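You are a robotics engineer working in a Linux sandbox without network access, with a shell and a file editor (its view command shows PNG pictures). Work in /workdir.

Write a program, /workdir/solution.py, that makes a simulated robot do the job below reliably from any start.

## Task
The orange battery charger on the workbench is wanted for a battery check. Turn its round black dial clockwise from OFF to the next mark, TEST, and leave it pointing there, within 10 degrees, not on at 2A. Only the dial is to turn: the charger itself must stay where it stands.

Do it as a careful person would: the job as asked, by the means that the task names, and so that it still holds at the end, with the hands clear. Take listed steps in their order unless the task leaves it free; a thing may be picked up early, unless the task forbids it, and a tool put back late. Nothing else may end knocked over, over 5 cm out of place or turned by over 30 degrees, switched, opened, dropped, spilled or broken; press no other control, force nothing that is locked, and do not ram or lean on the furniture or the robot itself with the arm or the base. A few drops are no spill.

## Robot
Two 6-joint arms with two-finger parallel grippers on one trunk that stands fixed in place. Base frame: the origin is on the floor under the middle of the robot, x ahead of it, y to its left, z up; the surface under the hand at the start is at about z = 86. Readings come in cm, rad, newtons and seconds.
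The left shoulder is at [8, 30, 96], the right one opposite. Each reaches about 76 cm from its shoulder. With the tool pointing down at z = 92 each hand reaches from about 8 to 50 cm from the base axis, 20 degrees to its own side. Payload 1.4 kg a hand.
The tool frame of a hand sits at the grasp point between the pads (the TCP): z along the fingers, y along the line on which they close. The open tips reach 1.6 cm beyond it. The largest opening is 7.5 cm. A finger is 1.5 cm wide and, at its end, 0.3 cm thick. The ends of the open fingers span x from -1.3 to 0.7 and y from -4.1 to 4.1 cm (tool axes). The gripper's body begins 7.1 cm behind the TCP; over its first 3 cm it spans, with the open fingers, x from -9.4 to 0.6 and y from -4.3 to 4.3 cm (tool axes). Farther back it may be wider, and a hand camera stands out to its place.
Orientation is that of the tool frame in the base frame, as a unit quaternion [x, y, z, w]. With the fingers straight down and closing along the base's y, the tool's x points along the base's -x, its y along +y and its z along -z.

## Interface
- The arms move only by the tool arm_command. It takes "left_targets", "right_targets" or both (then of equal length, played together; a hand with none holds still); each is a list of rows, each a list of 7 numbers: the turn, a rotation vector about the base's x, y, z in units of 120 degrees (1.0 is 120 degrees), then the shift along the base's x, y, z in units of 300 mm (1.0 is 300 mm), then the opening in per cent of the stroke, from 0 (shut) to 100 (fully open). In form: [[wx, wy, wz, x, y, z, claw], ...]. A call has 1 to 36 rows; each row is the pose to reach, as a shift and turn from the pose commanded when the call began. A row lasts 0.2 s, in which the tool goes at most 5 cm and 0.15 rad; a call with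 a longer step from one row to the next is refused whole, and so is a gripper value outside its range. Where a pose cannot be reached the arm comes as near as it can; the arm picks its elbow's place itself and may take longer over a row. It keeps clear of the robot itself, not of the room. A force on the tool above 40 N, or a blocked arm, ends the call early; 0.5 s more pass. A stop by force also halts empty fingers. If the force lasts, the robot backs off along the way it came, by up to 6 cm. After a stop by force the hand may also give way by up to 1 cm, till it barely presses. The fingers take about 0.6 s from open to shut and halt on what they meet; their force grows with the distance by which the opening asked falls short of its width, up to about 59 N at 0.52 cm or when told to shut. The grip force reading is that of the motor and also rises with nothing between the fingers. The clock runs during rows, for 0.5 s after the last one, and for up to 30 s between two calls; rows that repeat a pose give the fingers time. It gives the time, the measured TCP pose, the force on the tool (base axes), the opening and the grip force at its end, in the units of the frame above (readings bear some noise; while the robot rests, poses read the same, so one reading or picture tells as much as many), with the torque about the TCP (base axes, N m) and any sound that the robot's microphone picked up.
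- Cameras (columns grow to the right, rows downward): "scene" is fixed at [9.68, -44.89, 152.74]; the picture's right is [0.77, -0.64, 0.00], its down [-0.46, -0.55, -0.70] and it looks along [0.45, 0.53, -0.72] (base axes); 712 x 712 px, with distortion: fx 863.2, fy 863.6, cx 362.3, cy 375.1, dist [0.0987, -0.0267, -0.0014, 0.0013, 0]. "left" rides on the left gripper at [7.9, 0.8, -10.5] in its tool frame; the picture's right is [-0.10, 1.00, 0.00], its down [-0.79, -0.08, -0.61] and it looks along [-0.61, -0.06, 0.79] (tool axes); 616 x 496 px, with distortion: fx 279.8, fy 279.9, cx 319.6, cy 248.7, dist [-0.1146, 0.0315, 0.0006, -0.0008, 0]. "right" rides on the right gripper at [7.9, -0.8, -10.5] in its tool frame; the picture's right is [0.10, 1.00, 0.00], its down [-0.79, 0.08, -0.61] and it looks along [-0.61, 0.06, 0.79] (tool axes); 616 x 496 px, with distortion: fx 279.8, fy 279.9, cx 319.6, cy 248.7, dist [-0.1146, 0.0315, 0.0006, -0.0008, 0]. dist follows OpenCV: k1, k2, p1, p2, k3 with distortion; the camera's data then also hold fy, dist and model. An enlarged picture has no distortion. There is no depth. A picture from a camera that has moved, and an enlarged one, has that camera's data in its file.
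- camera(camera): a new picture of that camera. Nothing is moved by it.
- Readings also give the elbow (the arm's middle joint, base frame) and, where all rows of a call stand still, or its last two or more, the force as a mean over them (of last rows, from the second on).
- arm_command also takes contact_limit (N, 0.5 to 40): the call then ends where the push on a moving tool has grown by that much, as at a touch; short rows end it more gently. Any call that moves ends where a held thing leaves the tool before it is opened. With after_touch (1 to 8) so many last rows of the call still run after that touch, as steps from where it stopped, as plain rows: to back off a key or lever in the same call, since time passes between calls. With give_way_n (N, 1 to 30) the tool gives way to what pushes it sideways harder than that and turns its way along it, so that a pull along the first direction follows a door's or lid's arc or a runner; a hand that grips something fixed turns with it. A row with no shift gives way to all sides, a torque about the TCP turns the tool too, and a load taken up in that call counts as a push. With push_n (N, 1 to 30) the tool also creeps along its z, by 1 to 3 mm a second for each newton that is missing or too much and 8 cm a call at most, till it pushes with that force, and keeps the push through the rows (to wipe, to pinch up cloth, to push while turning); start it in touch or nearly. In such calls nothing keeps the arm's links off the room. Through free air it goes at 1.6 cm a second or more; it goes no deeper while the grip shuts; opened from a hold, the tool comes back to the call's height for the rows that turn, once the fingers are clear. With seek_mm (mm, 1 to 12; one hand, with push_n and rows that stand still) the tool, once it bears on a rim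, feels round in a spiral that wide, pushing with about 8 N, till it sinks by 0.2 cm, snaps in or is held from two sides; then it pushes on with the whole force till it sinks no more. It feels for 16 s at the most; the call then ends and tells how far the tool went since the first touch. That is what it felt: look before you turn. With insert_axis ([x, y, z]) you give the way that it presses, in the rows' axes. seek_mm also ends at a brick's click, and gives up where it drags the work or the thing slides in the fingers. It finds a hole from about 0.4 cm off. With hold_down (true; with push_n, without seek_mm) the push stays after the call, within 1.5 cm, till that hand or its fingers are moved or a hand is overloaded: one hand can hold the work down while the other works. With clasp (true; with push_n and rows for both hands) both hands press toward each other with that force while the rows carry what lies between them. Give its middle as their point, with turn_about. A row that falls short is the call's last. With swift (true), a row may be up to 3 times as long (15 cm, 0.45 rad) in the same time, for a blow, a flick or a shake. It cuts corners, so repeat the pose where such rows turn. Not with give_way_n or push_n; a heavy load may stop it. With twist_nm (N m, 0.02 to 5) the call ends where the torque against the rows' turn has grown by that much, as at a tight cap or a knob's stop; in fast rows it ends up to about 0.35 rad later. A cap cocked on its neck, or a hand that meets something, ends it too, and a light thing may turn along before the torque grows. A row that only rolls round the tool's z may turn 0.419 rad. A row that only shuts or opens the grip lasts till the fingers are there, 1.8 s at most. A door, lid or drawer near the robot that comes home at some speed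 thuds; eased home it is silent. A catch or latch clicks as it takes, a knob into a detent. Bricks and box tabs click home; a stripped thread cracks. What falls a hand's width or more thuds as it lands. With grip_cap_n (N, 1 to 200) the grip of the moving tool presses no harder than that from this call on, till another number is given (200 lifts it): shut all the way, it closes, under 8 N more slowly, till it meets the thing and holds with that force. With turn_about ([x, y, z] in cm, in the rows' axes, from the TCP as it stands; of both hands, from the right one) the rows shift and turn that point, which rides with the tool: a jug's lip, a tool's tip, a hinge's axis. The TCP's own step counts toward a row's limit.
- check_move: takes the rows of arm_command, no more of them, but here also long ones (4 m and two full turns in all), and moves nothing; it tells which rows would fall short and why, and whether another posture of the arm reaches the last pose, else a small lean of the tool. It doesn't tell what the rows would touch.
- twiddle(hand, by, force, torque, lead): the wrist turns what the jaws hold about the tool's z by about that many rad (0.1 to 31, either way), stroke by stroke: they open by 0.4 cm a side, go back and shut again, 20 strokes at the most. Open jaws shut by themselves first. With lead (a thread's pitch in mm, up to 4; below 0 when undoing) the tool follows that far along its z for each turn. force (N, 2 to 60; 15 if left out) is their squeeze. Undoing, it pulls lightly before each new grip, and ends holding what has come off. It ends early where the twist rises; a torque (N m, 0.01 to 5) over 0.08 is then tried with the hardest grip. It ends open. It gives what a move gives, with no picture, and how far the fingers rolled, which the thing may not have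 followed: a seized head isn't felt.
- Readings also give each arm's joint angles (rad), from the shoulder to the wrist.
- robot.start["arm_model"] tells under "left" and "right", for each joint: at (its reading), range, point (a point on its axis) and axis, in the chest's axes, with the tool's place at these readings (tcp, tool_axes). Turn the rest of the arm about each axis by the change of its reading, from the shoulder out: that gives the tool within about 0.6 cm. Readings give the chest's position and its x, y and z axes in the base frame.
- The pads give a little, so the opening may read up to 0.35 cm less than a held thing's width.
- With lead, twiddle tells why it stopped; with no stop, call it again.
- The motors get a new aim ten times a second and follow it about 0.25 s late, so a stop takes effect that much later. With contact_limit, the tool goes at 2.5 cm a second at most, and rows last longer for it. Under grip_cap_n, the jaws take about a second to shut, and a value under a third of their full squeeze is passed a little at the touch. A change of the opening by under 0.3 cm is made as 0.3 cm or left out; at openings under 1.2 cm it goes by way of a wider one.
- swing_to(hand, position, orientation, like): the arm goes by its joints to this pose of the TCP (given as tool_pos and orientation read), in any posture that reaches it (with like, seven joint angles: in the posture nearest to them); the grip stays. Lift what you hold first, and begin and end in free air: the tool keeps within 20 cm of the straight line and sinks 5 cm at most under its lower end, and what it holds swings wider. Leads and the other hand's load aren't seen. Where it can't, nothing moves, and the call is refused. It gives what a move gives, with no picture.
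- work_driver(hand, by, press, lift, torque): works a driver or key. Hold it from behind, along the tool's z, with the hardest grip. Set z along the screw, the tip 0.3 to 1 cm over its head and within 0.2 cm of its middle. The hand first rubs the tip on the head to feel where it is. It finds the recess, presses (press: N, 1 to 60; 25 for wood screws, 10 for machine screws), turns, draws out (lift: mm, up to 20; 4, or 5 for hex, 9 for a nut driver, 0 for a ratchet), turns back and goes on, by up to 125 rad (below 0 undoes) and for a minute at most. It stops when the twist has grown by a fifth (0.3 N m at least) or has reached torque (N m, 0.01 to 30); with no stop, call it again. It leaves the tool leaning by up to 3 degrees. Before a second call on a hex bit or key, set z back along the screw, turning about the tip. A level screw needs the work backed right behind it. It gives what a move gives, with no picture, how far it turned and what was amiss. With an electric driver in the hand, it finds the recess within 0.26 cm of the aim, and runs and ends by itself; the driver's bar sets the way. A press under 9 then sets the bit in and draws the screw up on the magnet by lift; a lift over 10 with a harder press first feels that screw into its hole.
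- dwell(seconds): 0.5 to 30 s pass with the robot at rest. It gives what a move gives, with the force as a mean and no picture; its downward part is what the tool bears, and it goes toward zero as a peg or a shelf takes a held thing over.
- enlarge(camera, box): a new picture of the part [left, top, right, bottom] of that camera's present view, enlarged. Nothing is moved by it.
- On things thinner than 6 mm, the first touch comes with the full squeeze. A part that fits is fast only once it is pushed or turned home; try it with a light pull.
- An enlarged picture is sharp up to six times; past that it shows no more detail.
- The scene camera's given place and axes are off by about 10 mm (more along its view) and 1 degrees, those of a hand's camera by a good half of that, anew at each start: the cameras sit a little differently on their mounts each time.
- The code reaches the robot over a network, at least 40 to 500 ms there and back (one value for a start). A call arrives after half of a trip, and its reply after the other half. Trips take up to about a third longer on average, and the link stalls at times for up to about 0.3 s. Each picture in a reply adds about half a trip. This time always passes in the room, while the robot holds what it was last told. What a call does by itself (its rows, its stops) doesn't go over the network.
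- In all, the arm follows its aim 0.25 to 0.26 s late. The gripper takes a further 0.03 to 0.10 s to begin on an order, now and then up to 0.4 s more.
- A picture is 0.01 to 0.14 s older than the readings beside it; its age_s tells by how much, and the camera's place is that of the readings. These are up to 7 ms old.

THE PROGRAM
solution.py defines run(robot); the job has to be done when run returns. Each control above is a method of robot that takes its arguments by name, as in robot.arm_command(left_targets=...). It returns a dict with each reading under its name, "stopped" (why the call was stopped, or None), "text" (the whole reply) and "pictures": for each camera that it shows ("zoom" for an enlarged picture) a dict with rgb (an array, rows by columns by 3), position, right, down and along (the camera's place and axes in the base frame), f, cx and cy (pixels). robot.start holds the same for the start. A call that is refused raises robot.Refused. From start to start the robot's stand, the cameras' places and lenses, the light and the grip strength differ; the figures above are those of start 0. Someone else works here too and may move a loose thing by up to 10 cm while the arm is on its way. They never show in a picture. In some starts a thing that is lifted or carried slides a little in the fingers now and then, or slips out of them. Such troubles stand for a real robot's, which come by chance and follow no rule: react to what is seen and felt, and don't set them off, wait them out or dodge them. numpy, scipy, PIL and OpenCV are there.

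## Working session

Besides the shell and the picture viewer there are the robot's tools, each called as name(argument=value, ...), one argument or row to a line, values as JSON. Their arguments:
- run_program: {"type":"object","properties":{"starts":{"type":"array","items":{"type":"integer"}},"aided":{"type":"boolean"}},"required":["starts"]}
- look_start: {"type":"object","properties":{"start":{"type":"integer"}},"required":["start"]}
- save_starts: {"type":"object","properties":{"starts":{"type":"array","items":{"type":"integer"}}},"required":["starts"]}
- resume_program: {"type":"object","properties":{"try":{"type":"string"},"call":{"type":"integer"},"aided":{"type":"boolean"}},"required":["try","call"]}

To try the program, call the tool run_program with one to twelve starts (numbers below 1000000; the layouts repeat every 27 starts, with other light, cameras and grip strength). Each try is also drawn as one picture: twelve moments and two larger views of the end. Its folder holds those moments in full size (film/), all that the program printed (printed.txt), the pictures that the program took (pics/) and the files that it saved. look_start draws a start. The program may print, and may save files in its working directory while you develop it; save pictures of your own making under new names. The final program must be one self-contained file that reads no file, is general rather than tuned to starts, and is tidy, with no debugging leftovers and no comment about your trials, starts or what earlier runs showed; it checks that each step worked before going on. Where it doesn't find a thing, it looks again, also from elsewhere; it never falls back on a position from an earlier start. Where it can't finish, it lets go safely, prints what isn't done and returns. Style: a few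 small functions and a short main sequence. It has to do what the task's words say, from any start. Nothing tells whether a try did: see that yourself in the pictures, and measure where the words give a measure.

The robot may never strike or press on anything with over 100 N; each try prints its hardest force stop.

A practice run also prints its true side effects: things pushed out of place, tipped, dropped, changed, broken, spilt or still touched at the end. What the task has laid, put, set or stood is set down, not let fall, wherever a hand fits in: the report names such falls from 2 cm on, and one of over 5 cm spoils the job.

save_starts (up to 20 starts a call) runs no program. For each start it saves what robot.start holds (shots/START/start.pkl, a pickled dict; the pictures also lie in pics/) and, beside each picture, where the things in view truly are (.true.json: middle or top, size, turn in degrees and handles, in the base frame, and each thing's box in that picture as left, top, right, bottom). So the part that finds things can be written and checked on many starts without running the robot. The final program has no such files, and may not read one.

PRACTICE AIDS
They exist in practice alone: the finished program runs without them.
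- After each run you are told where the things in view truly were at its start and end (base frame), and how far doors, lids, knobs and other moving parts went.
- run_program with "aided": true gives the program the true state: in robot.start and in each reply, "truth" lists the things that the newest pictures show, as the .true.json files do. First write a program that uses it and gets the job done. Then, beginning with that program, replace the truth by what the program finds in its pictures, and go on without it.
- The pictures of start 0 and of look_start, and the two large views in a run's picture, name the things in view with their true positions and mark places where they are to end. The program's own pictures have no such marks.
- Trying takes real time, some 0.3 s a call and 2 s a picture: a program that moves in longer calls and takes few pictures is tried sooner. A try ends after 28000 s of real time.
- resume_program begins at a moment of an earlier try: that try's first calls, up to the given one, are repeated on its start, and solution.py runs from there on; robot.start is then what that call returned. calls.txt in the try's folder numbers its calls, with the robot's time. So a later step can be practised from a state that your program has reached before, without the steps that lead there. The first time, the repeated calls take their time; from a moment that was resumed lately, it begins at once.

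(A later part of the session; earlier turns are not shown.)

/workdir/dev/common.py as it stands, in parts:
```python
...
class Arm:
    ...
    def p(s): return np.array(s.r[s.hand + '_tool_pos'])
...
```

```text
truly, at the start (base frame, cm): charger dial middle [67.3, 4.9, 92.9], turned to -60.0 degrees (shut -60.0, open 60.0); black charger clamp middle [49.0, 33.6, 86.9], turned -90.0 degrees; black charger lead middle [60.2, 32.1, 86.4]; yellow bolt tub middle [62.0, -33.0, 88.8], turned -90.0 degrees; brake fluid test pen middle [63.5, 33.4, 87.0], turned -90.0 degrees; red charger clamp middle [51.0, -8.4, 86.9], turned -90.0 degrees; bench vice jaw middle [30.5, -55.0, 93.0], slid to 0.0 (shut 0.0, open 8.0); brass hose union middle [71.0, 29.1, 87.2], turned -90.0 degrees; relay tester key middle [65.8, 51.0, 89.0], slid to -0.0 (shut 0.0, open 0.2); blue wing bolt middle [65.7, -54.4, 87.1], turned -90.0 degrees; relay tester middle [69.0, 51.0, 87.9], turned -90.0 degrees; car battery middle [75.0, -33.0, 97.0], turned -90.0 degrees; blue wing bolt middle [67.9, -54.8, 87.1], turned -90.0 degrees; red charger lead middle [63.8, 0.6, 86.4]; steel bolt dish middle [69.0, -55.0, 87.7], turned -90.0 degrees; blue wing bolt middle [70.1, -54.5, 87.1], turned -90.0 degrees
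truly, at the end (base frame, cm): charger dial middle [67.3, 4.9, 92.9], turned to -60.0 degrees (shut -60.0, open 60.0); red charger lead middle [63.8, 0.6, 86.4]; battery charger middle [75.9, 10.0, 95.2], turned -90.0 degrees; red charger clamp middle [51.0, -8.4, 86.9], turned -90.0 degrees; yellow bolt tub middle [62.0, -33.0, 88.8], turned -90.0 degrees; bench vice jaw middle [30.5, -55.0, 93.0], slid to 0.0 (shut 0.0, open 8.0); brass hose union middle [71.0, 29.1, 87.2], turned -90.0 degrees; black charger lead middle [60.2, 32.1, 86.4]; brake fluid test pen middle [63.5, 33.4, 87.0], turned -90.0 degrees; black charger clamp middle [49.0, 33.6, 86.9], turned -90.0 degrees; blue wing bolt middle [65.7, -54.4, 87.1], turned -90.0 degrees; car battery middle [75.0, -33.0, 97.0], turned -90.0 degrees; blue wing bolt middle [67.9, -54.8, 87.1], turned -90.0 degrees; steel bolt dish middle [69.0, -55.0, 87.7], turned -90.0 degrees; blue wing bolt middle [70.1, -54.5, 87.1], turned -90.0 degrees; blue wing bolt middle [72.3, -54.9, 87.1], turned -90.0 degrees
truly, parts that move: charger dial turns from -60 (shut) to 60 (open) degrees: -60 at the start, -60 to -60 on the way, -60 at the end; bench vice jaw slides from 0 (shut) to 80 (open) mm: 0 at the start, 0 to 0 on the way, 0 at the end; relay tester key slides from 0 (shut) to 2 (open) mm: -0 at the start, -0 to -0 on the way, -0 at the end; test pen key slides from 0 (shut) to 2 (open) mm: -0 at the start, -0 to -0 on the way, -0 at the end; bath start key slides from 0 (shut) to 2 (open) mm: -0 at the start, -0 to -0 on the way, -0 at the end
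up t 1.4 p [39.6  30.09 97.78] F [2.4, 1.0, -1.2] T [0.0, -0.02, -0.06] gap 7.5 0.0 q [-0.007, 0.438, 0.0, 1.3, 1.417, 1.562, -0.005] stop None []
    err [-0.12 -0.02 -0.84] [-0.    0.92 -0.  ]
look t 4.2 p [ 48.21   9.98 105.12] F [2.4, -0.1, 1.9] T [0.03, 0.03, -0.04] gap 7.5 0.0 q [0.586, 0.096, 0.0, 1.756, 0.311, 2.066, 0.321] stop None []
    err [ 0.21 -0.02  1.12] [-0.65 -0.67 -0.24]
pre t 7.3 p [57.87  4.9  95.77] F [0.3, -0.6, -0.5] T [0.06, -0.11, 0.03] gap 7.5 0.1 q [0.431, 0.525, 0.0, 2.026, -0.813, 1.737, 1.082] stop None []
    err [-0.33  0.   -0.13] [0.9  0.33 0.48]
pre t 8.5 p [61.13  4.93 93.28] F [-4.7, 1.7, 1.9] T [0.1, 0.04, 0.03] gap 7.5 0.1 q [0.396, 0.677, 0.0, 1.897, -0.845, 1.693, 1.084] stop None []
    err [-0.07  0.03 -0.12] [ 0.22 -0.05  0.05]

start 12: the program ran to its end; ended at 10 s after 8 calls; force stops 0; side effects: none; picture: runs/004_start12/film.png
truly, at the start (base frame, cm): charger dial middle [67.3, -0.1, 92.9], turned to -60.0 degrees (shut -60.0, open 60.0); black charger clamp middle [49.0, 28.6, 86.9], turned -90.0 degrees; red charger clamp middle [51.0, -13.4, 86.9], turned -90.0 degrees; black charger lead middle [60.2, 27.1, 86.4]; right workbench drawer middle [56.1, -35.5, 73.5], slid to 0.0 (shut 0.0, open 56.5); yellow bolt tub middle [62.0, -38.0, 88.8], turned -90.0 degrees; brake fluid test pen middle [63.5, 28.4, 87.0], turned -90.0 degrees; middle workbench drawer middle [56.1, 15.0, 73.5], slid to 0.0 (shut 0.0, open 56.5); relay tester key middle [65.8, 46.0, 89.0], slid to -0.0 (shut 0.0, open 0.2); bench vice jaw middle [30.5, -60.0, 93.0], slid to 0.0 (shut 0.0, open 8.0); brass hose union middle [71.0, 24.1, 87.2], turned -90.0 degrees; relay tester middle [69.0, 46.0, 87.9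], turned -90.0 degrees; bench vice screw bar middle [23.0, -60.0, 90.6], turned to 0.0 degrees (shut 0.0, open 200.0); red charger lead middle [63.8, -4.4, 86.4]; car battery middle [75.0, -38.0, 97.0], turned -90.0 degrees; fuse tester key middle [65.8, 58.0, 89.0], slid to -0.0 (shut 0.0, open 0.2)
truly, at the end (base frame, cm): charger dial middle [67.3, -0.1, 92.9], turned to -60.0 degrees (shut -60.0, open 60.0); red charger lead middle [63.8, -4.4, 86.4]; battery charger middle [75.9, 5.0, 95.2], turned -90.0 degrees; red charger clamp middle [51.0, -13.4, 86.9], turned -90.0 degrees; right workbench drawer middle [56.1, -35.5, 73.5], slid to 0.0 (shut 0.0, open 56.5); yellow bolt tub middle [62.0, -38.0, 88.8], turned -90.0 degrees; middle workbench drawer middle [56.1, 15.0, 73.5], slid to 0.0 (shut 0.0, open 56.5); brass hose union middle [71.0, 24.1, 87.2], turned -90.0 degrees; black charger lead middle [60.2, 27.1, 86.4]; brake fluid test pen middle [63.5, 28.4, 87.0], turned -90.0 degrees; bench vice jaw middle [30.5, -60.0, 93.0], slid to 0.0 (shut 0.0, open 8.0); black charger clamp middle [49.0, 28.6, 86.9], turned -90.0 degrees; bench vice screw bar middle [23.0, -60.0, 90.6], turned to 0.0 degrees (shut 0.0, open 200.0); car battery middle [75.0, -38.0, 97.0], turned -90.0 degrees; blue wing bolt middle [67.9, -59.8, 87.1], turned -90.0 degrees; steel bolt dish middle [69.0, -60.0, 87.7], turned -90.0 degrees
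truly, parts that move: charger dial turns from -60 (shut) to 60 (open) degrees: -60 at the start, -60 to -60 on the way, -60 at the end; right workbench drawer slides from 0 (shut) to 565 (open) mm: 0 at the start, 0 to 0 on the way, 0 at the end; middle workbench drawer slides from 0 (shut) to 565 (open) mm: 0 at the start, 0 to 0 on the way, 0 at the end; relay tester key slides from 0 (shut) to 2 (open) mm: -0 at the start, -0 to -0 on the way, -0 at the end; bench vice jaw slides from 0 (shut) to 80 (open) mm: 0 at the start, 0 to 0 on the way, 0 at the end; bench vice screw bar turns from 0 (shut) to 200 (open) degrees: 0 at the start, 0 to 0 on the way, 0 at the end; fuse tester key slides from 0 (shut) to 2 (open) mm: -0 at the start, -0 to -0 on the way, -0 at the end; test pen key slides from 0 (shut) to 2 (open) mm: -0 at the start, -0 to -0 on the way, -0 at the end
up t 1.5 p [39.28 30.29 98.36] F [0.2, 0.6, -1.3] T [0.04, 0.0, 0.02] gap 7.5 0.0 q [-0.005, 0.436, 0.0, 1.283, 1.447, 1.576, -0.005] stop None []
    err [-0.18  0.03 -0.55] [0.   0.8  0.12]
look t 4.7 p [ 48.03   9.7  104.89] F [0.7, 1.0, -0.6] T [-0.07, -0.03, -0.08] gap 7.5 0.0 q [0.597, 0.096, 0.0, 1.768, 0.298, 2.079, 0.325] stop None []
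    err [ 0.03 -0.3   0.89] [-0.55 -0.83 -0.19]
pre t 8.4 p [58.12  0.28 95.28] F [-3.9, 1.9, 1.8] T [0.07, 0.04, -0.03] gap 7.5 0.1 q [0.524, 0.602, 0.0, 1.909, -0.764, 1.822, 1.096] stop None []
    err [-0.08  0.38 -0.62] [1.04 0.52 0.16]
pre t 9.8 p [61.17 -0.14 93.74] F [-4.5, 1.3, 1.6] T [0.08, 0.04, 0.04] gap 7.5 0.1 q [0.497, 0.733, 0.0, 1.777, -0.787, 1.794, 1.101] stop None []
    err [-0.03 -0.04  0.34] [-0.07 -0.4   0.21]

start 13: the program ran to its end; ended at 8 s after 8 calls; force stops 0; side effects: none; picture: runs/004_start13/film.png
truly, at the start (base frame, cm): charger dial middle [67.3, -0.1, 92.9], turned to -60.0 degrees (shut -60.0, open 60.0); black charger clamp middle [49.0, 28.6, 86.9], turned -90.0 degrees; black charger lead middle [60.2, 27.1, 86.4]; red charger clamp middle [51.0, -13.4, 86.9], turned -90.0 degrees; yellow bolt tub middle [62.0, -38.0, 88.8], turned -90.0 degrees; brake fluid test pen middle [63.5, 28.4, 87.0], turned -90.0 degrees; test pen key middle [63.5, 34.5, 88.0], slid to -0.0 (shut 0.0, open 0.2); relay tester key middle [65.8, 46.0, 89.0], slid to -0.0 (shut 0.0, open 0.2); brass hose union middle [71.0, 24.1, 87.2], turned -90.0 degrees; relay tester middle [69.0, 46.0, 87.9], turned -90.0 degrees; breather valve middle [75.0, 32.1, 87.2], turned -90.0 degrees; red charger lead middle [63.8, -4.4, 86.4]; car battery middle [75.0, -38.0, 97.0], turned -90.0 degrees; fuse tester key middle [65.8, 58.0, 89.0], slid to -0.0 (shut 0.0, open 0.2); fuse tester middle [69.0, 58.0, 87.9], turned -90.0 degrees; steel bolt dish middle [69.0, -60.0, 87.7], turned -90.0 degrees
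truly, at the end (base frame, cm): charger dial middle [67.3, -0.1, 92.9], turned to -60.0 degrees (shut -60.0, open 60.0); red charger lead middle [63.8, -4.4, 86.4]; battery charger middle [75.9, 5.0, 95.2], turned -90.0 degrees; red charger clamp middle [51.0, -13.4, 86.9], turned -90.0 degrees; yellow bolt tub middle [62.0, -38.0, 88.8], turned -90.0 degrees; brass hose union middle [71.0, 24.1, 87.2], turned -90.0 degrees; black charger lead middle [60.2, 27.1, 86.4]; brake fluid test pen middle [63.5, 28.4, 87.0], turned -90.0 degrees; black charger clamp middle [49.0, 28.6, 86.9], turned -90.0 degrees; bath start key middle [84.7, 25.0, 89.2], slid to -0.0 (shut 0.0, open 0.2); test pen key middle [63.5, 34.5, 88.0], slid to -0.0 (shut 0.0, open 0.2); breather valve middle [75.0, 32.1, 87.2], turned -90.0 degrees; battery charger cord middle [95.4, 12.2, 88.2]; car battery middle [75.0, -38.0, 97.0], turned -90.0 degrees; steel bolt dish middle [69.0, -60.0, 87.7], turned -90.0 degrees; blue wing bolt middle [70.1, -59.5, 87.1], turned -90.0 degrees
truly, parts that move: charger dial turns from -60 (shut) to 60 (open) degrees: -60 at the start, -60 to -60 on the way, -60 at the end; test pen key slides from 0 (shut) to 2 (open) mm: -0 at the start, -0 to -0 on the way, -0 at the end; relay tester key slides from 0 (shut) to 2 (open) mm: -0 at the start, -0 to -0 on the way, -0 at the end; fuse tester key slides from 0 (shut) to 2 (open) mm: -0 at the start, -0 to -0 on the way, -0 at the end; bath start key slides from 0 (shut) to 2 (open) mm: -0 at the start, -0 to -0 on the way, -0 at the end
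up t 1.4 p [39.59 30.09 97.86] F [0.8, -0.2, -1.5] T [-0.06, -0.01, 0.02] gap 7.5 0.0 q [0.002, 0.435, 0.0, 1.3, 1.417, 1.576, -0.005] stop None []
    err [-0.26  0.04 -0.71] [0.   0.92 0.  ]
look t 4.1 p [ 48.24   9.92 104.91] F [1.3, -1.2, 0.5] T [-0.02, 0.04, -0.02] gap 7.5 0.0 q [0.588, 0.096, 0.0, 1.766, 0.297, 2.066, 0.319] stop None []
    err [ 0.24 -0.08  0.91] [-0.6  -0.83 -0.34]
pre t 6.8 p [57.96 -0.03 95.55] F [-4.5, 2.9, 0.3] T [0.08, 0.05, 0.04] gap 7.5 0.0 q [0.534, 0.593, 0.0, 1.901, -0.74, 1.836, 1.101] stop None []
    err [-0.24  0.07 -0.35] [1.22 0.91 0.38]
pre t 8.0 p [61.3  -0.14 93.86] F [-4.9, 1.4, 2.4] T [0.07, 0.02, 0.02] gap 7.5 0.0 q [0.494, 0.733, 0.0, 1.772, -0.782, 1.785, 1.107] stop None []
    err [ 0.1  -0.04  0.46] [-0.49 -0.3  -0.17]

start 15: the program ran to its end; ended at 10 s after 8 calls; force stops 0; side effects: none; picture: runs/004_start15/film.png
truly, at the start (base frame, cm): charger dial middle [67.3, -0.1, 92.9], turned to -60.0 degrees (shut -60.0, open 60.0); black charger clamp middle [49.0, 28.6, 86.9], turned -90.0 degrees; red charger clamp middle [51.0, -13.4, 86.9], turned -90.0 degrees; black charger lead middle [60.2, 27.1, 86.4]; yellow bolt tub middle [62.0, -38.0, 88.8], turned -90.0 degrees; brake fluid test pen middle [63.5, 28.4, 87.0], turned -90.0 degrees; test pen key middle [63.5, 34.5, 88.0], slid to -0.0 (shut 0.0, open 0.2); relay tester key middle [65.8, 46.0, 89.0], slid to -0.0 (shut 0.0, open 0.2); brass hose union middle [71.0, 24.1, 87.2], turned -90.0 degrees; relay tester middle [69.0, 46.0, 87.9], turned -90.0 degrees; red charger lead middle [63.8, -4.4, 86.4]; breather valve middle [75.0, 32.1, 87.2], turned -90.0 degrees; car battery middle [75.0, -38.0, 97.0], turned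 -90.0 degrees; fuse tester key middle [65.8, 58.0, 89.0], slid to -0.0 (shut 0.0, open 0.2); fuse tester middle [69.0, 58.0, 87.9], turned -90.0 degrees; blue wing bolt middle [67.9, -59.8, 87.1], turned -90.0 degrees
truly, at the end (base frame, cm): charger dial middle [67.3, -0.1, 92.9], turned to -60.0 degrees (shut -60.0, open 60.0); red charger lead middle [63.8, -4.4, 86.4]; battery charger middle [75.9, 5.0, 95.2], turned -90.0 degrees; red charger clamp middle [51.0, -13.4, 86.9], turned -90.0 degrees; yellow bolt tub middle [62.0, -38.0, 88.8], turned -90.0 degrees; brass hose union middle [71.0, 24.1, 87.2], turned -90.0 degrees; black charger lead middle [60.2, 27.1, 86.4]; brake fluid test pen middle [63.5, 28.4, 87.0], turned -90.0 degrees; black charger clamp middle [49.0, 28.6, 86.9], turned -90.0 degrees; bath start key middle [84.7, 25.0, 89.2], slid to -0.0 (shut 0.0, open 0.2); test pen key middle [63.5, 34.5, 88.0], slid to -0.0 (shut 0.0, open 0.2); breather valve middle [75.0, 32.1, 87.2], turned -90.0 degrees; battery charger cord middle [95.4, 12.2, 88.2]; car battery middle [75.0, -38.0, 97.0], turned -90.0 degrees; blue wing bolt middle [67.9, -59.8, 87.1], turned -90.0 degrees; steel bolt dish middle [69.0, -60.0, 87.7], turned -90.0 degrees
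truly, parts that move: charger dial turns from -60 (shut) to 60 (open) degrees: -60 at the start, -60 to -60 on the way, -60 at the end; test pen key slides from 0 (shut) to 2 (open) mm: -0 at the start, -0 to -0 on the way, -0 at the end; relay tester key slides from 0 (shut) to 2 (open) mm: -0 at the start, -0 to -0 on the way, -0 at the end; fuse tester key slides from 0 (shut) to 2 (open) mm: -0 at the start, -0 to -0 on the way, -0 at the end; bath start key slides from 0 (shut) to 2 (open) mm: -0 at the start, -0 to -0 on the way, -0 at the end
up t 1.5 p [39.8  29.96 98.2 ] F [-0.9, -0.4, -2.7] T [0.01, -0.01, 0.02] gap 7.49 0.0 q [0.003, 0.438, 0.0, 1.281, 1.428, 1.576, -0.003] stop None []
    err [-0.11 -0.05 -0.41] [0.  0.8 0. ]
look t 4.5 p [ 48.22   9.97 104.44] F [2.1, -2.0, 1.7] T [-0.01, 0.03, -0.01] gap 7.49 0.0 q [0.588, 0.099, 0.0, 1.777, 0.288, 2.07, 0.318] stop None []
    err [ 0.22 -0.03  0.44] [-0.24 -0.51 -0.27]
pre t 7.9 p [57.85  0.13 95.84] F [-3.8, 1.7, 1.2] T [0.07, 0.03, 0.01] gap 7.49 0.0 q [0.532, 0.585, 0.0, 1.913, -0.754, 1.838, 1.101] stop None []
    err [-0.35  0.23 -0.06] [0.89 0.49 0.58]
pre t 9.3 p [61.17 -0.25 93.59] F [-7.8, 2.7, 1.2] T [0.03, 0.02, 0.03] gap 7.49 0.0 q [0.497, 0.738, 0.0, 1.775, -0.789, 1.791, 1.107] stop None []
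    err [-0.03 -0.15  0.19] [-0.3  -0.31 -0.  ]

start 16: the program ran to its end; ended at 10 s after 8 calls; force stops 0; side effects: none; picture: runs/004_start16/film.png
truly, at the start (base frame, cm): charger dial middle [67.3, -0.1, 92.9], turned to -60.0 degrees (shut -60.0, open 60.0); black charger clamp middle [49.0, 28.6, 86.9], turned -90.0 degrees; red charger clamp middle [51.0, -13.4, 86.9], turned -90.0 degrees; black charger lead middle [60.2, 27.1, 86.4]; yellow bolt tub middle [62.0, -38.0, 88.8], turned -90.0 degrees; brake fluid test pen middle [63.5, 28.4, 87.0], turned -90.0 degrees; test pen key middle [63.5, 34.5, 88.0], slid to -0.0 (shut 0.0, open 0.2); relay tester key middle [65.8, 46.0, 89.0], slid to -0.0 (shut 0.0, open 0.2); bench vice jaw middle [30.5, -60.0, 93.0], slid to 0.0 (shut 0.0, open 8.0); brass hose union middle [71.0, 24.1, 87.2], turned -90.0 degrees; relay tester middle [69.0, 46.0, 87.9], turned -90.0 degrees; bench vice screw bar middle [23.0, -60.0, 90.6], turned to 0.0 degrees (shut 0.0, open 200.0); red charger lead middle [63.8, -4.4, 86.4]; breather valve middle [75.0, 32.1, 87.2], turned -90.0 degrees; car battery middle [75.0, -38.0, 97.0], turned -90.0 degrees; fuse tester key middle [65.8, 58.0, 89.0], slid to -0.0 (shut 0.0, open 0.2)
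truly, at the end (base frame, cm): charger dial middle [67.3, -0.1, 92.9], turned to -60.0 degrees (shut -60.0, open 60.0); red charger lead middle [63.8, -4.4, 86.4]; battery charger middle [75.9, 5.0, 95.2], turned -90.0 degrees; red charger clamp middle [51.0, -13.4, 86.9], turned -90.0 degrees; yellow bolt tub middle [62.0, -38.0, 88.8], turned -90.0 degrees; brass hose union middle [71.0, 24.1, 87.2], turned -90.0 degrees; black charger lead middle [60.2, 27.1, 86.4]; brake fluid test pen middle [63.5, 28.4, 87.0], turned -90.0 degrees; bench vice jaw middle [30.5, -60.0, 93.0], slid to 0.0 (shut 0.0, open 8.0); black charger clamp middle [49.0, 28.6, 86.9], turned -90.0 degrees; bench vice screw bar middle [23.0, -60.0, 90.6], turned to 0.0 degrees (shut 0.0, open 200.0); bath start key middle [84.7, 25.0, 89.2], slid to -0.0 (shut 0.0, open 0.2); test pen key middle [63.5, 34.5, 88.0], slid to -0.0 (shut 0.0, open 0.2); breather valve middle [75.0, 32.1, 87.2], turned -90.0 degrees; car battery middle [75.0, -38.0, 97.0], turned -90.0 degrees; battery charger cord middle [95.4, 12.2, 88.2]
truly, parts that move: charger dial turns from -60 (shut) to 60 (open) degrees: -60 at the start, -60 to -60 on the way, -60 at the end; test pen key slides from 0 (shut) to 2 (open) mm: -0 at the start, -0 to -0 on the way, -0 at the end; relay tester key slides from 0 (shut) to 2 (open) mm: -0 at the start, -0 to -0 on the way, -0 at the end; bench vice jaw slides from 0 (shut) to 80 (open) mm: 0 at the start, 0 to 0 on the way, 0 at the end; bench vice screw bar turns from 0 (shut) to 200 (open) degrees: 0 at the start, 0 to 0 on the way, 0 at the end; fuse tester key slides from 0 (shut) to 2 (open) mm: -0 at the start, -0 to -0 on the way, -0 at the end; bath start key slides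 from 0 (shut) to 2 (open) mm: -0 at the start, -0 to -0 on the way, -0 at the end
up t 1.6 p [39.63 30.04 98.11] F [3.6, -0.6, -0.2] T [0.06, -0.04, 0.0] gap 7.5 0.1 q [-0.002, 0.438, 0.0, 1.286, 1.431, 1.567, -0.003] stop None []
    err [-0.06  0.04 -0.53] [ 0.   0.8 -0. ]
look t 4.6 p [ 48.16   9.87 104.8 ] F [1.2, -0.5, 1.7] T [-0.05, 0.04, -0.01] gap 7.5 0.1 q [0.592, 0.096, 0.0, 1.77, 0.295, 2.072, 0.318] stop None []
    err [ 0.16 -0.13  0.8 ] [-0.34 -0.77 -0.33]
pre t 7.9 p [57.82  0.03 95.59] F [-4.0, 1.5, 1.0] T [0.04, 0.06, 0.04] gap 7.5 0.0 q [0.532, 0.59, 0.0, 1.913, -0.757, 1.831, 1.103] stop None []
    err [-0.38  0.13 -0.31] [0.87 0.61 0.14]
pre t 9.3 p [61.23 -0.06 93.53] F [-3.9, 1.4, 1.5] T [0.0, 0.08, 0.03] gap 7.5 0.0 q [0.496, 0.737, 0.0, 1.777, -0.787, 1.796, 1.11] stop None []
    err [0.03 0.04 0.13] [-0.31 -0.1   0.35]

start 22: the program ran to its end; ended at 9 s after 8 calls; force stops 0; side effects: none; picture: runs/004_start22/film.png
truly, at the start (base frame, cm): charger dial middle [67.3, -0.1, 92.9], turned to -60.0 degrees (shut -60.0, open 60.0); black charger clamp middle [49.0, 28.6, 86.9], turned -90.0 degrees; red charger clamp middle [51.0, -13.4, 86.9], turned -90.0 degrees; black charger lead middle [60.2, 27.1, 86.4]; yellow bolt tub middle [62.0, -38.0, 88.8], turned -90.0 degrees; brake fluid test pen middle [63.5, 28.4, 87.0], turned -90.0 degrees; test pen key middle [63.5, 34.5, 88.0], slid to -0.0 (shut 0.0, open 0.2); bench vice jaw middle [30.5, -60.0, 93.0], slid to 0.0 (shut 0.0, open 8.0); brass hose union middle [71.0, 24.1, 87.2], turned -90.0 degrees; relay tester middle [69.0, 46.0, 87.9], turned -90.0 degrees; bench vice screw bar middle [23.0, -60.0, 90.6], turned to 0.0 degrees (shut 0.0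, open 200.0); red charger lead middle [63.8, -4.4, 86.4]; car battery middle [75.0, -38.0, 97.0], turned -90.0 degrees; fuse tester key middle [65.8, 58.0, 89.0], slid to -0.0 (shut 0.0, open 0.2); blue wing bolt middle [65.7, -59.4, 87.1], turned -90.0 degrees; blue wing bolt middle [67.9, -59.8, 87.1], turned -90.0 degrees
truly, at the end (base frame, cm): charger dial middle [67.3, -0.1, 92.9], turned to -60.0 degrees (shut -60.0, open 60.0); red charger lead middle [63.8, -4.4, 86.4]; battery charger middle [75.9, 5.0, 95.2], turned -90.0 degrees; red charger clamp middle [51.0, -13.4, 86.9], turned -90.0 degrees; yellow bolt tub middle [62.0, -38.0, 88.8], turned -90.0 degrees; brass hose union middle [71.0, 24.1, 87.2], turned -90.0 degrees; black charger lead middle [60.2, 27.1, 86.4]; brake fluid test pen middle [63.5, 28.4, 87.0], turned -90.0 degrees; bench vice jaw middle [30.5, -60.0, 93.0], slid to 0.0 (shut 0.0, open 8.0); black charger clamp middle [49.0, 28.6, 86.9], turned -90.0 degrees; bench vice screw bar middle [23.0, -60.0, 90.6], turned to 0.0 degrees (shut 0.0, open 200.0); test pen key middle [63.5, 34.5, 88.0], slid to -0.0 (shut 0.0, open 0.2); car battery middle [75.0, -38.0, 97.0], turned -90.0 degrees; blue wing bolt middle [65.7, -59.4, 87.1], turned -90.0 degrees; blue wing bolt middle [67.9, -59.8, 87.1], turned -90.0 degrees; steel bolt dish middle [69.0, -60.0, 87.7], turned -90.0 degrees
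truly, parts that move: charger dial turns from -60 (shut) to 60 (open) degrees: -60 at the start, -60 to -60 on the way, -60 at the end; test pen key slides from 0 (shut) to 2 (open) mm: -0 at the start, -0 to -0 on the way, -0 at the end; bench vice jaw slides from 0 (shut) to 80 (open) mm: 0 at the start, 0 to 0 on the way, 0 at the end; bench vice screw bar turns from 0 (shut) to 200 (open) degrees: 0 at the start, 0 to 0 on the way, 0 at the end; fuse tester key slides from 0 (shut) to 2 (open) mm: -0 at the start, -0 to -0 on the way, -0 at the end; bath start key slides from 0 (shut) to 2 (open) mm: -0 at the start, -0 to -0 on the way, -0 at the end
up t 1.4 p [39.67 29.99 98.31] F [0.3, -0.5, -1.7] T [0.01, -0.03, 0.05] gap 7.5 0.1 q [0.005, 0.436, 0.0, 1.279, 1.433, 1.58, -0.003] stop None []
    err [-0.08  0.   -0.34] [0.   0.46 0.  ]
look t 4.2 p [ 48.08  10.06 104.43] F [0.5, -0.9, 2.1] T [0.01, 0.04, 0.02] gap 7.5 0.0 q [0.586, 0.096, 0.0, 1.778, 0.295, 2.068, 0.321] stop None []
    err [0.08 0.06 0.43] [-0.2  -0.26 -0.11]
pre t 7.2 p [57.85  0.1  95.83] F [-6.2, 2.5, 1.9] T [0.12, 0.03, 0.06] gap 7.5 0.0 q [0.531, 0.586, 0.0, 1.915, -0.763, 1.827, 1.105] stop None []
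    err [-0.35  0.2  -0.07] [0.49 0.38 0.33]
pre t 8.4 p [61.21 -0.34 93.6 ] F [-5.5, 2.4, 1.7] T [0.04, 0.06, 0.07] gap 7.5 0.1 q [0.503, 0.738, 0.0, 1.77, -0.784, 1.801, 1.105] stop None []
    err [ 0.01 -0.24  0.2 ] [-0.05 -0.32  0.34]
```

```bash
cd /workdir && cat > dev/sheet.py <<'EOF'
import cv2,numpy as np
def sheet(ims,cols,path='/tmp/g.jpg',w=None,rgb=True):
    ims=[i if i.ndim==3 else cv2.cvtColor(i,cv2.COLOR_GRAY2RGB) for i in ims]
    if w: ims=[cv2.resize(i,(w,int(i.shape[0]*w/i.shape[1])),interpolation=cv2.INTER_AREA) for i in ims]
    H=max(i.shape[0] for i in ims);W=max(i.shape[1] for i in ims)
    ims=[cv2.copyMakeBorder(i,0,H-i.shape[0],0,W-i.shape[1],0) for i in ims]
    while len(ims)%cols: ims.append(ims[0]*0)
    g=np.vstack([np.hstack(ims[r:r+cols]) for r in range(0,len(ims),cols)])
    cv2.imwrite(path,g[:,:,::-1] if rgb else g)
EOF
cd dev && python3 -c "
import pickle,glob
from sheet import *
ims=[]
for s in [0,1,2,3,4,5,7,12,13,15,16,22]:
    L=pickle.load(open(f'../runs/004_start{s}/log.pkl','rb'))
    d={t:r['pictures']['zoom']['rgb'] for t,r in L if 'zoom' in r.get('pictures',{})}
    if s==0: print({k:v.shape for k,v in d.items()})
    r=lambda i,w:cv2.resize(i,(w,int(i.shape[0]*w/i.shape[1])),interpolation=cv2.INTER_AREA)
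    a=np.vstack([r(d['tips'],260),r(d['face'],260)]);b=r(d['close'],260)
    H=max(a.shape[0],b.shape[0])
    ims.append(np.hstack([cv2.copyMakeBorder(x,0,H-x.shape[0],0,0,0) for x in (a,b)]))
sheet(ims,3)
"
```

```text
{'tips': (500, 616, 3), 'wide': (500, 616, 3), 'face': (500, 616, 3), 'close': (500, 616, 3)}
```

View /tmp/g.jpg

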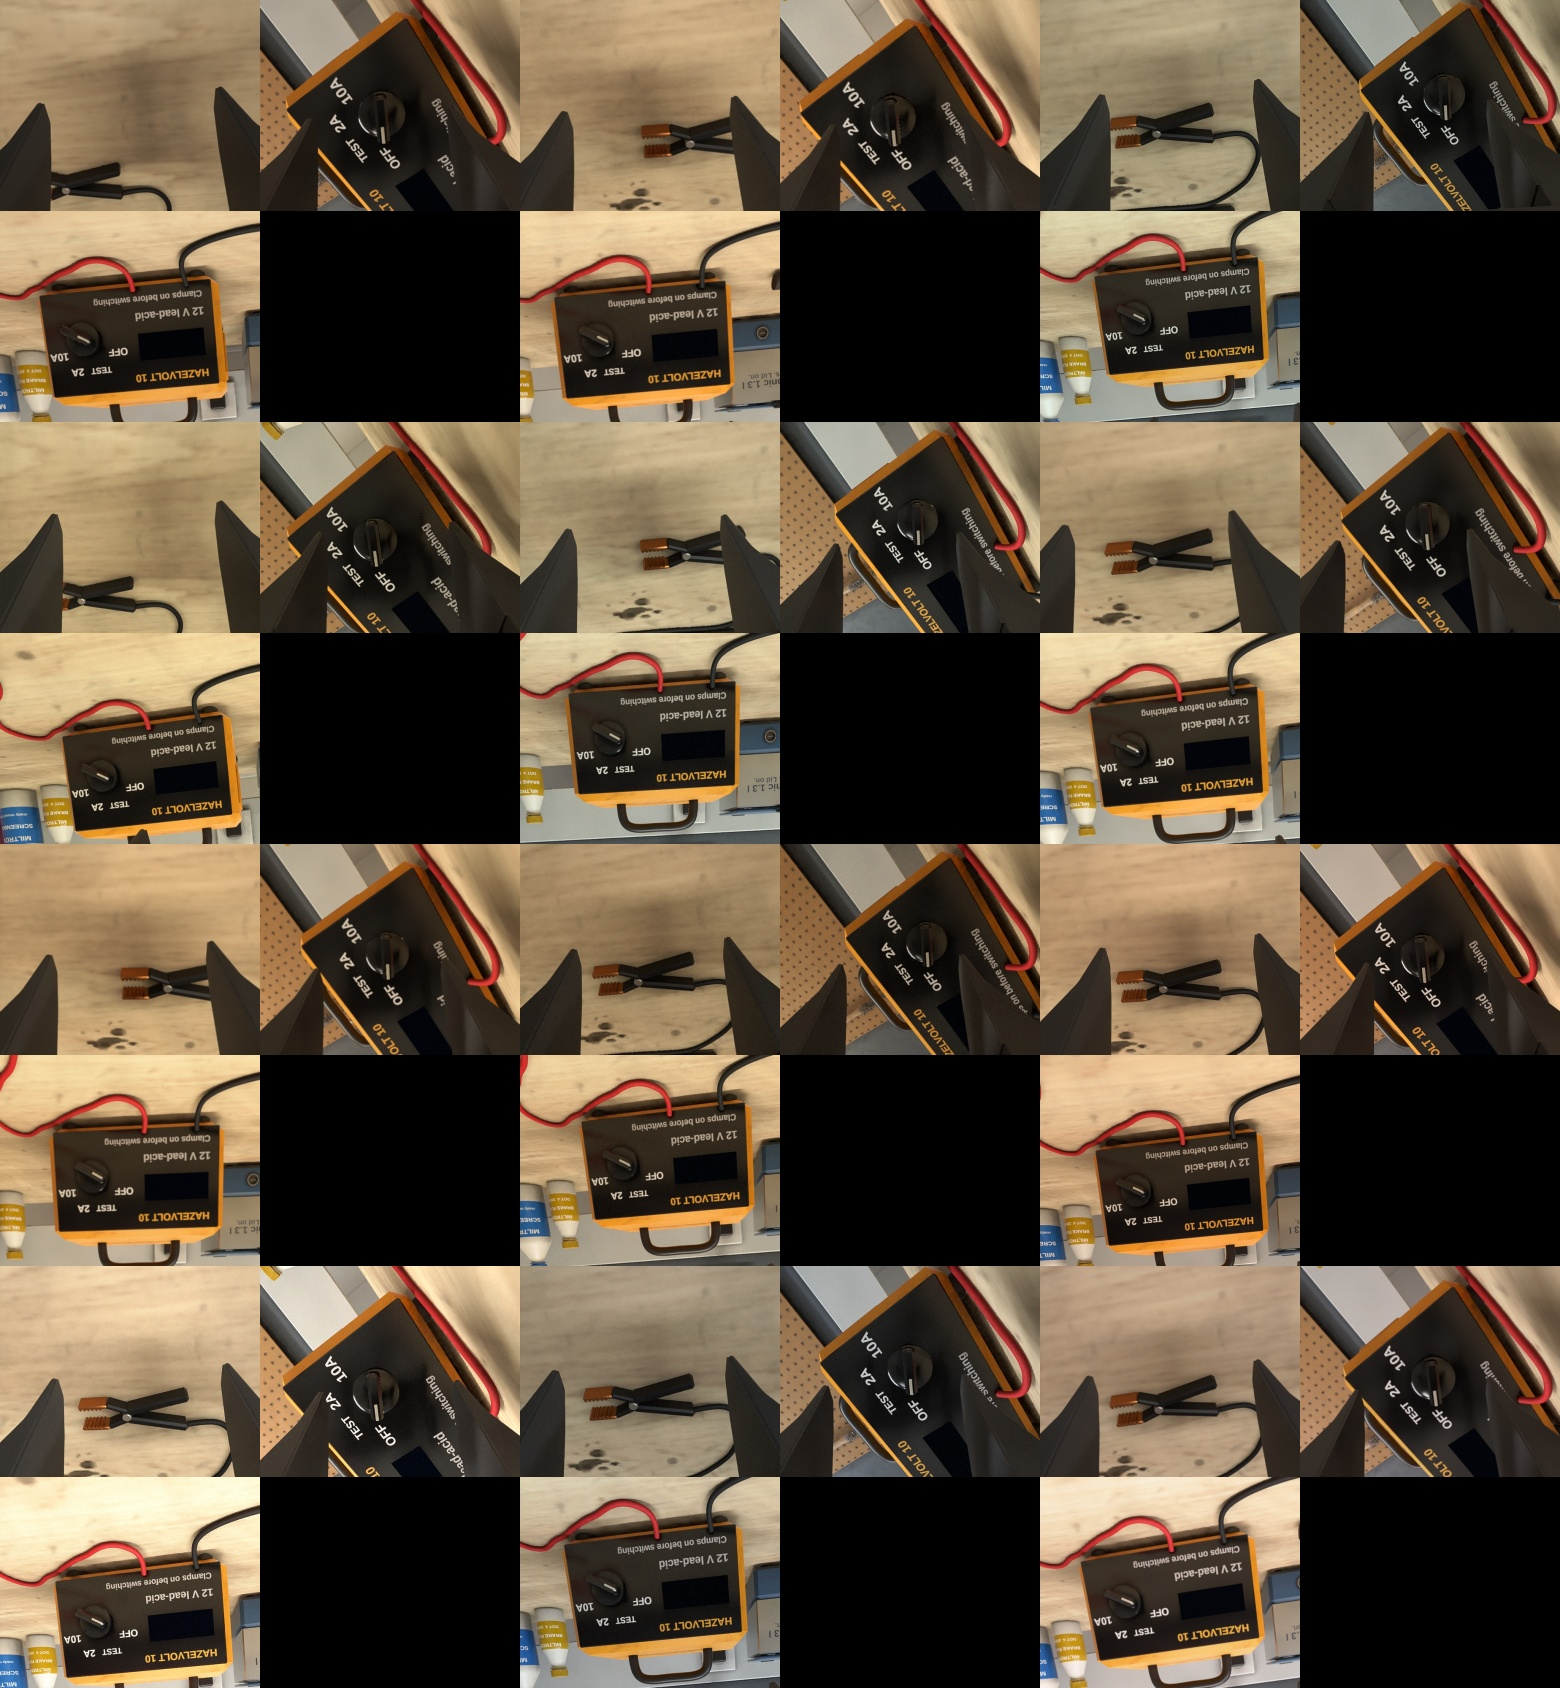

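```bash
cd /workdir/dev && cat > vis0.py <<'EOF'
import cv2, numpy as np, pickle
from scipy import ndimage
from scipy.optimize import least_squares
from scipy.spatial.transform import Rotation as Rot
np.set_printoptions(precision=3,suppress=True,linewidth=200)
STARTS=[0,1,2,3,4,5,7,12,13,15,16,22]
def load(s,run='004'):
    L=pickle.load(open(f'../runs/{run}_start{s}/log.pkl','rb'))
    d={t:r['pictures']['zoom'] for t,r in L if 'zoom' in r.get('pictures',{})}
    st=L[0][1]
    d['D']=np.array([t for t in st['truth'] if t['name']=='charger dial'][0]['pivot'])
    return d
def Kof(p): return np.array([[p['f'],0,p['cx']],[0,p['f'],p['cy']],[0,0,1.]])
def Cof(p): return np.array([p['right'],p['down'],p['along']])
def orange(rgb):
    h,s,v=cv2.split(cv2.cvtColor(cv2.GaussianBlur(rgb,(0,0),.8),cv2.COLOR_RGB2HSV))
    return (h>=7)&(h<=26)&(s>150)&(v>60)
def quads(rgb):
    v=cv2.GaussianBlur(rgb[...,0],(0,0),.8)
    for th in (70,90,110,55):
        for k in (7,13,21):
            m=ndimage.binary_fill_holes(v<th).astype(np.uint8)
            m=cv2.morphologyEx(m,cv2.MORPH_OPEN,np.ones((k,k),np.uint8))
            for c in cv2.findContours(m,cv2.RETR_EXTERNAL,cv2.CHAIN_APPROX_NONE)[0]:
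                if cv2.contourArea(c)<2000: continue
                h=cv2.convexHull(c)
                q=cv2.approxPolyDP(h,.03*cv2.arcLength(h,True),True)
                if len(q)==4: yield q[:,0].astype(float)
def refine(rgb,q,reach=6):
    red=cv2.GaussianBlur(rgb[...,0].astype(np.float32),(0,0),.8)
    lines=[];c=q.mean(0)
    for a,b in zip(q,np.roll(q,-1,0)):
        t=(b-a)/np.linalg.norm(b-a);n=np.array([t[1],-t[0]]);n*=np.sign(n@(a-c))
        P=a+np.linspace(.06,.94,60)[:,None]*(b-a);o=np.arange(-reach,reach+.01,.125)
        S=P[:,None]+o[None,:,None]*n
        g=np.gradient(ndimage.map_coordinates(red,[S[...,1],S[...,0]],order=3),axis=1)
        E=P+o[g.argmax(1)][:,None]*n
        vx,vy,x,y=cv2.fitLine(E.astype(np.float32),cv2.DIST_WELSCH,.7,.001,.001).ravel()
        lines.append(np.cross([x,y,1],[x+vx,y+vy,1]))
    X=np.cross(np.roll(lines,1,0),lines)
    return X[:,:2]/X[:,2:]
EOF
cat > m1.py <<'EOF'
from vis0 import *
from sheet import *
ims=[];res=[]
for s in STARTS:
    d=load(s);p=d['face'];rgb=p['rgb']
    q=max(quads(rgb),key=lambda q:cv2.contourArea(q.astype(np.float32))*(abs(q.mean(0)-[308,250]).max()<120)*(q.min()>1))
    q=refine(rgb,refine(rgb,q,10),4)
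    # order: top-left, top-right, bottom-right, bottom-left as seen upright
    a=np.arctan2(*(q-q.mean(0)).T[::-1]);q=q[np.argsort(a)];q=np.roll(q,2,0)
    def f(x):
        O=np.array([[-10,-x[6]/2,0],[10,-x[6]/2,0],[10,x[6]/2,0],[-10,x[6]/2,0]])
        c=Rot.from_rotvec(x[:3]).apply(O)+x[3:6]
        return (c[:,:2]/c[:,2:]*p['f']+[p['cx'],p['cy']]-q).ravel()
    r=least_squares(f,[0,0,3.1,0,-8,33,12])
    cen=p['position']+r.x[3:6]@Cof(p)
    R=Cof(p).T@Rot.from_rotvec(r.x[:3]).as_matrix()
    print(s,'h',r.x[6].round(3),'res',np.abs(r.fun).max().round(2),'centre-D',cen-d['D'],'n',R[:,2],'dist',np.linalg.norm(r.x[3:6]).round(2),'true',np.linalg.norm(d['D']+[0,5.1,0]-p['position']).round(2))
    H=cv2.getPerspectiveTransform(q.astype(np.float32),np.float32([[0,0],[1000,0],[1000,600],[0,600]])+50)
    ims.append(cv2.warpPerspective(rgb,H,(1100,700),flags=cv2.INTER_CUBIC))
m=np.median(ims,0).astype(np.uint8)
sheet([(255*(m/255)**.7).astype(np.uint8)],1)
pickle.dump(m,open('face.pkl','wb'))
EOF
python3 m1.py
```

```text
0 h 20.559 res 53.3 centre-D [-3.493  7.208  1.965] n [ 0.179 -0.46  -0.869] dist 36.47 true 40.74
1 h 17.521 res 42.79 centre-D [-2.908  6.151  2.189] n [ 0.375 -0.354 -0.857] dist 30.98 true 34.39
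2 h 12.261 res 2.28 centre-D [ 2.427  5.723 -2.164] n [ 0.98  -0.194 -0.042] dist 37.99 true 35.14
3 h 20.358 res 50.08 centre-D [-1.181  8.018  3.084] n [ 0.261 -0.471 -0.843] dist 38.19 true 40.62
4 h 11.931 res 1.89 centre-D [ 1.612  5.765 -1.929] n [ 0.978 -0.197 -0.071] dist 36.83 true 34.71
5 h 14.919 res 8.38 centre-D [ 3.211  5.072 -1.851] n [ 0.96  -0.083  0.267] dist 38.73 true 35.15
7 h 10.228 res 21.0 centre-D [-7.283  4.518  1.969] n [0.828 0.555 0.075] dist 27.16 true 34.67
12 h 12.953 res 1.36 centre-D [ 2.844  6.039 -2.449] n [ 0.995 -0.092 -0.04 ] dist 38.46 true 35.16
13 h 17.249 res 46.88 centre-D [-1.513  7.794  2.165] n [ 0.352 -0.433 -0.83 ] dist 32.57 true 34.95
15 h 16.765 res 51.66 centre-D [-2.127  7.926  3.366] n [ 0.409 -0.441 -0.799] dist 31.69 true 34.92
16 h 12.354 res 2.19 centre-D [ 0.934  5.085 -1.299] n [ 0.984 -0.179 -0.023] dist 36.32 true 35.05
22 h 11.726 res 0.05 centre-D [1.075 4.026 0.167] n [ 1.    -0.015 -0.012] dist 36.14 true 34.98
```

View /tmp/g.jpg

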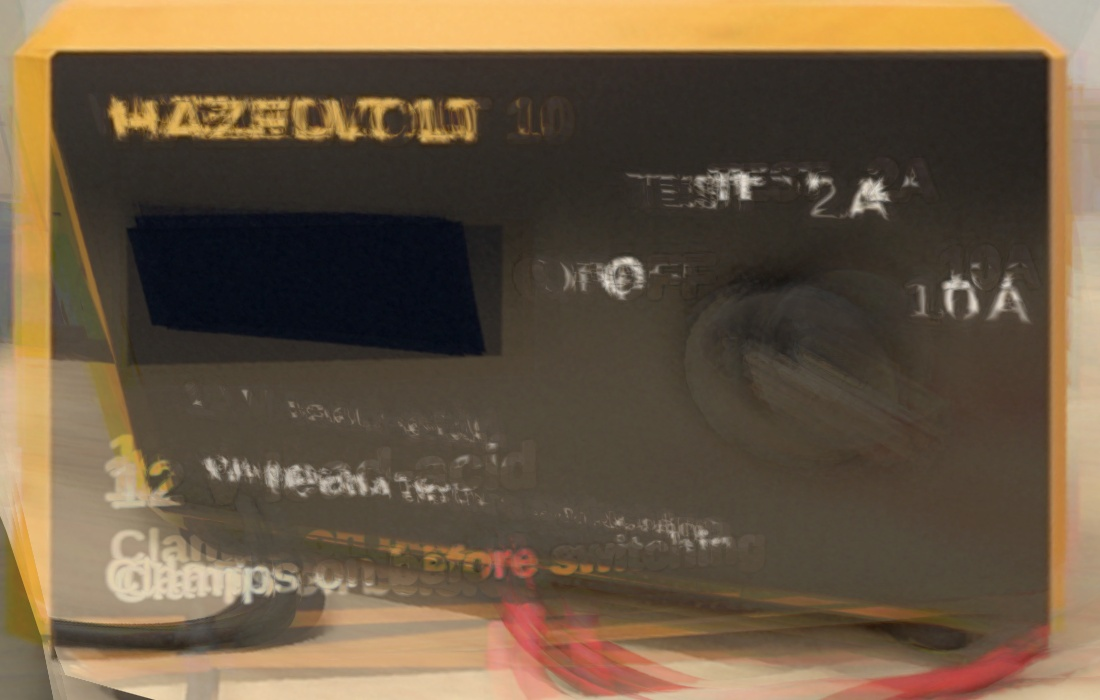

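```bash
cd /workdir/dev && python3 -c "
from vis0 import *
from sheet import *
d=load(0);e=load(16)
sheet([d['face']['rgb'],d['wide']['rgb'],e['face']['rgb'],load(12)['close']['rgb']],2,'/tmp/g.png')
print({k:v for k,v in d['wide'].items() if k!='rgb'})
"
```

```text
{'position': array([ 35.25,  10.82, 102.98]), 'right': array([0.05 , 0.996, 0.079]), 'down': array([-0.154, -0.071,  0.986]), 'along': array([ 0.987, -0.061,  0.15 ]), 'f': 250.8, 'cx': 318.7, 'cy': 260.7, 'age_s': 0.031}
```

View /tmp/g.png

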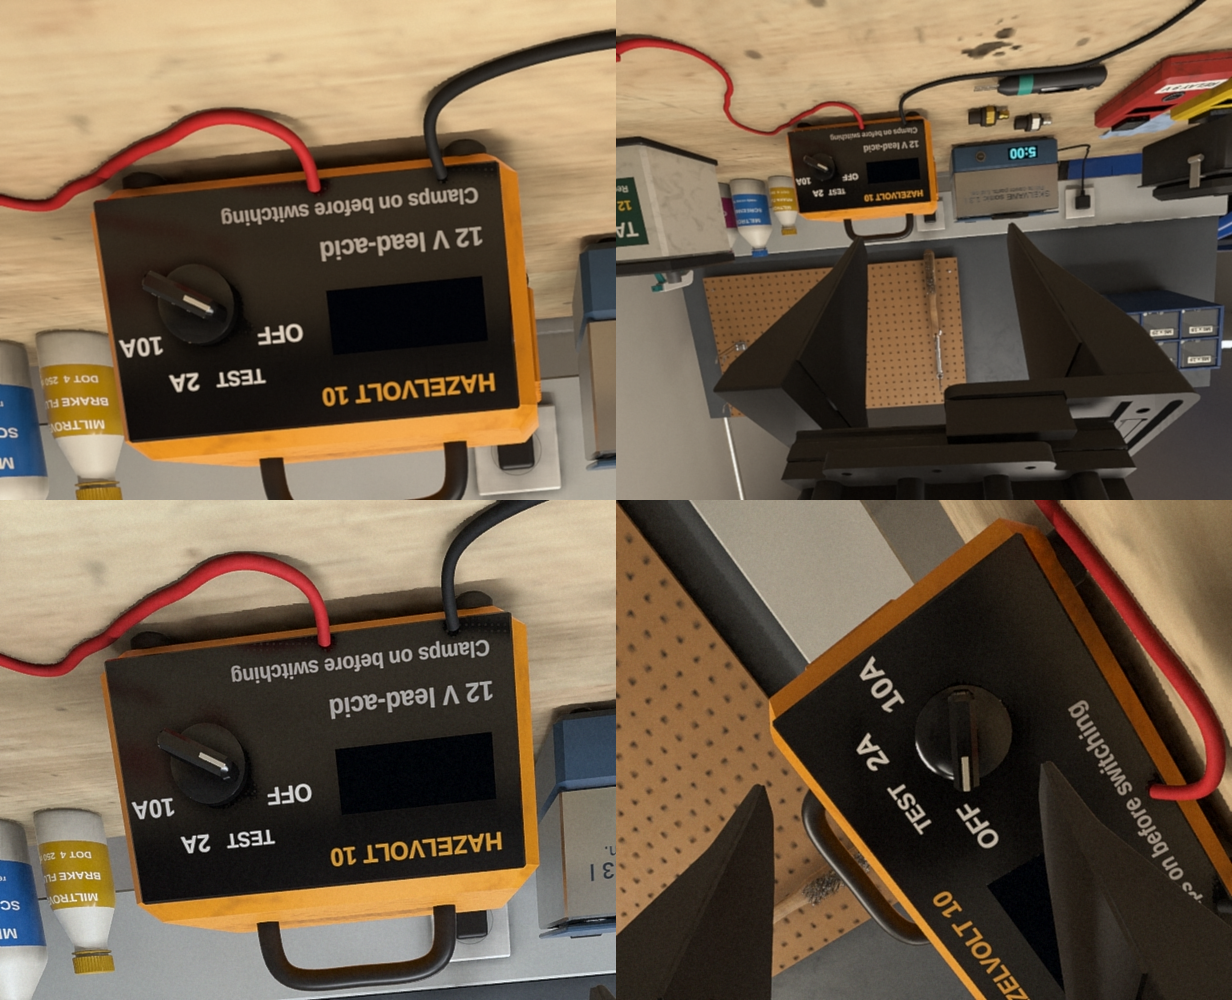

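```bash
cd /workdir/dev && cat > m2.py <<'EOF'
from vis0 import *
from sheet import *
d=load(22);p=d['face'];rgb=p['rgb']
q=max(quads(rgb),key=lambda q:cv2.contourArea(q.astype(np.float32))*(abs(q.mean(0)-[308,250]).max()<120)*(q.min()>1))
q=refine(rgb,refine(rgb,q,10),4)
a=np.arctan2(*(q-q.mean(0)).T[::-1]);q=q[np.argsort(a)];q=np.roll(q,2,0)
S=60
H=cv2.getPerspectiveTransform(q.astype(np.float32),np.float32([[0,0],[19.4,0],[19.4,11.4],[0,11.4]])*S+30)
ref=cv2.warpPerspective(rgb,H,(int(19.4*S+60),int(11.4*S+60)),flags=cv2.INTER_CUBIC)
sift=cv2.SIFT_create()
g=lambda x:cv2.cvtColor(x,cv2.COLOR_RGB2GRAY)
mask=np.zeros(ref.shape[:2],np.uint8);mask[45:-45,40:-35]=255;mask[250:560,750:1100]=0
k0,d0=sift.detectAndCompute(g(ref),mask)
ims=[]
for s in STARTS:
    im=load(s)['face']['rgb']
    k1,d1=sift.detectAndCompute(g(cv2.resize(im,None,fx=2,fy=2,interpolation=cv2.INTER_CUBIC)),None)
    m=[a for a,b in cv2.BFMatcher().knnMatch(d0,d1,k=2) if a.distance<.8*b.distance]
    Hh,inl=cv2.findHomography(np.float32([k1[a.trainIdx].pt for a in m])/2-.25,np.float32([k0[a.queryIdx].pt for a in m]),cv2.RANSAC,2)
    ims.append(cv2.warpPerspective(im,Hh,ref.shape[1::-1],flags=cv2.INTER_CUBIC))
m=np.mean(ims,0).astype(np.uint8)
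G=g(m).astype(np.float32)
th=cv2.morphologyEx(G,cv2.MORPH_TOPHAT,np.ones((25,25)))
ink=(th>.5*cv2.dilate(th,np.ones((41,41))))&(th>40)&(cv2.dilate(mask,np.ones((9,9)))>0) | ((th>70)&(np.arange(G.shape[1])>1000)&(np.arange(G.shape[1])<1185)&(abs(np.arange(G.shape[0])[:,None]-290)<50))| ((th>70)&(abs(np.arange(G.shape[1])-720)<80)&(abs(np.arange(G.shape[0])[:,None]-290)<50))
n,lab,st,c=cv2.connectedComponentsWithStats(ink.astype(np.uint8))
out=(255*(m/255)**.7).astype(np.uint8);P=[]
for i in range(1,n):
    if st[i,4]>80 and st[i,2]<130:
        cv2.circle(out,tuple(int(v) for v in c[i]),3,(255,0,0),-1);cv2.putText(out,str(len(P)),(int(c[i,0])-8,st[i,1]-4),0,.4,(0,255,0));P.append((c[i]-30)/S-[9.7+5.1,5.7])
sheet([out],1)
pickle.dump(np.array(P),open('letters0.pkl','wb'))
EOF
python3 m2.py
```

```text
(no output)
```

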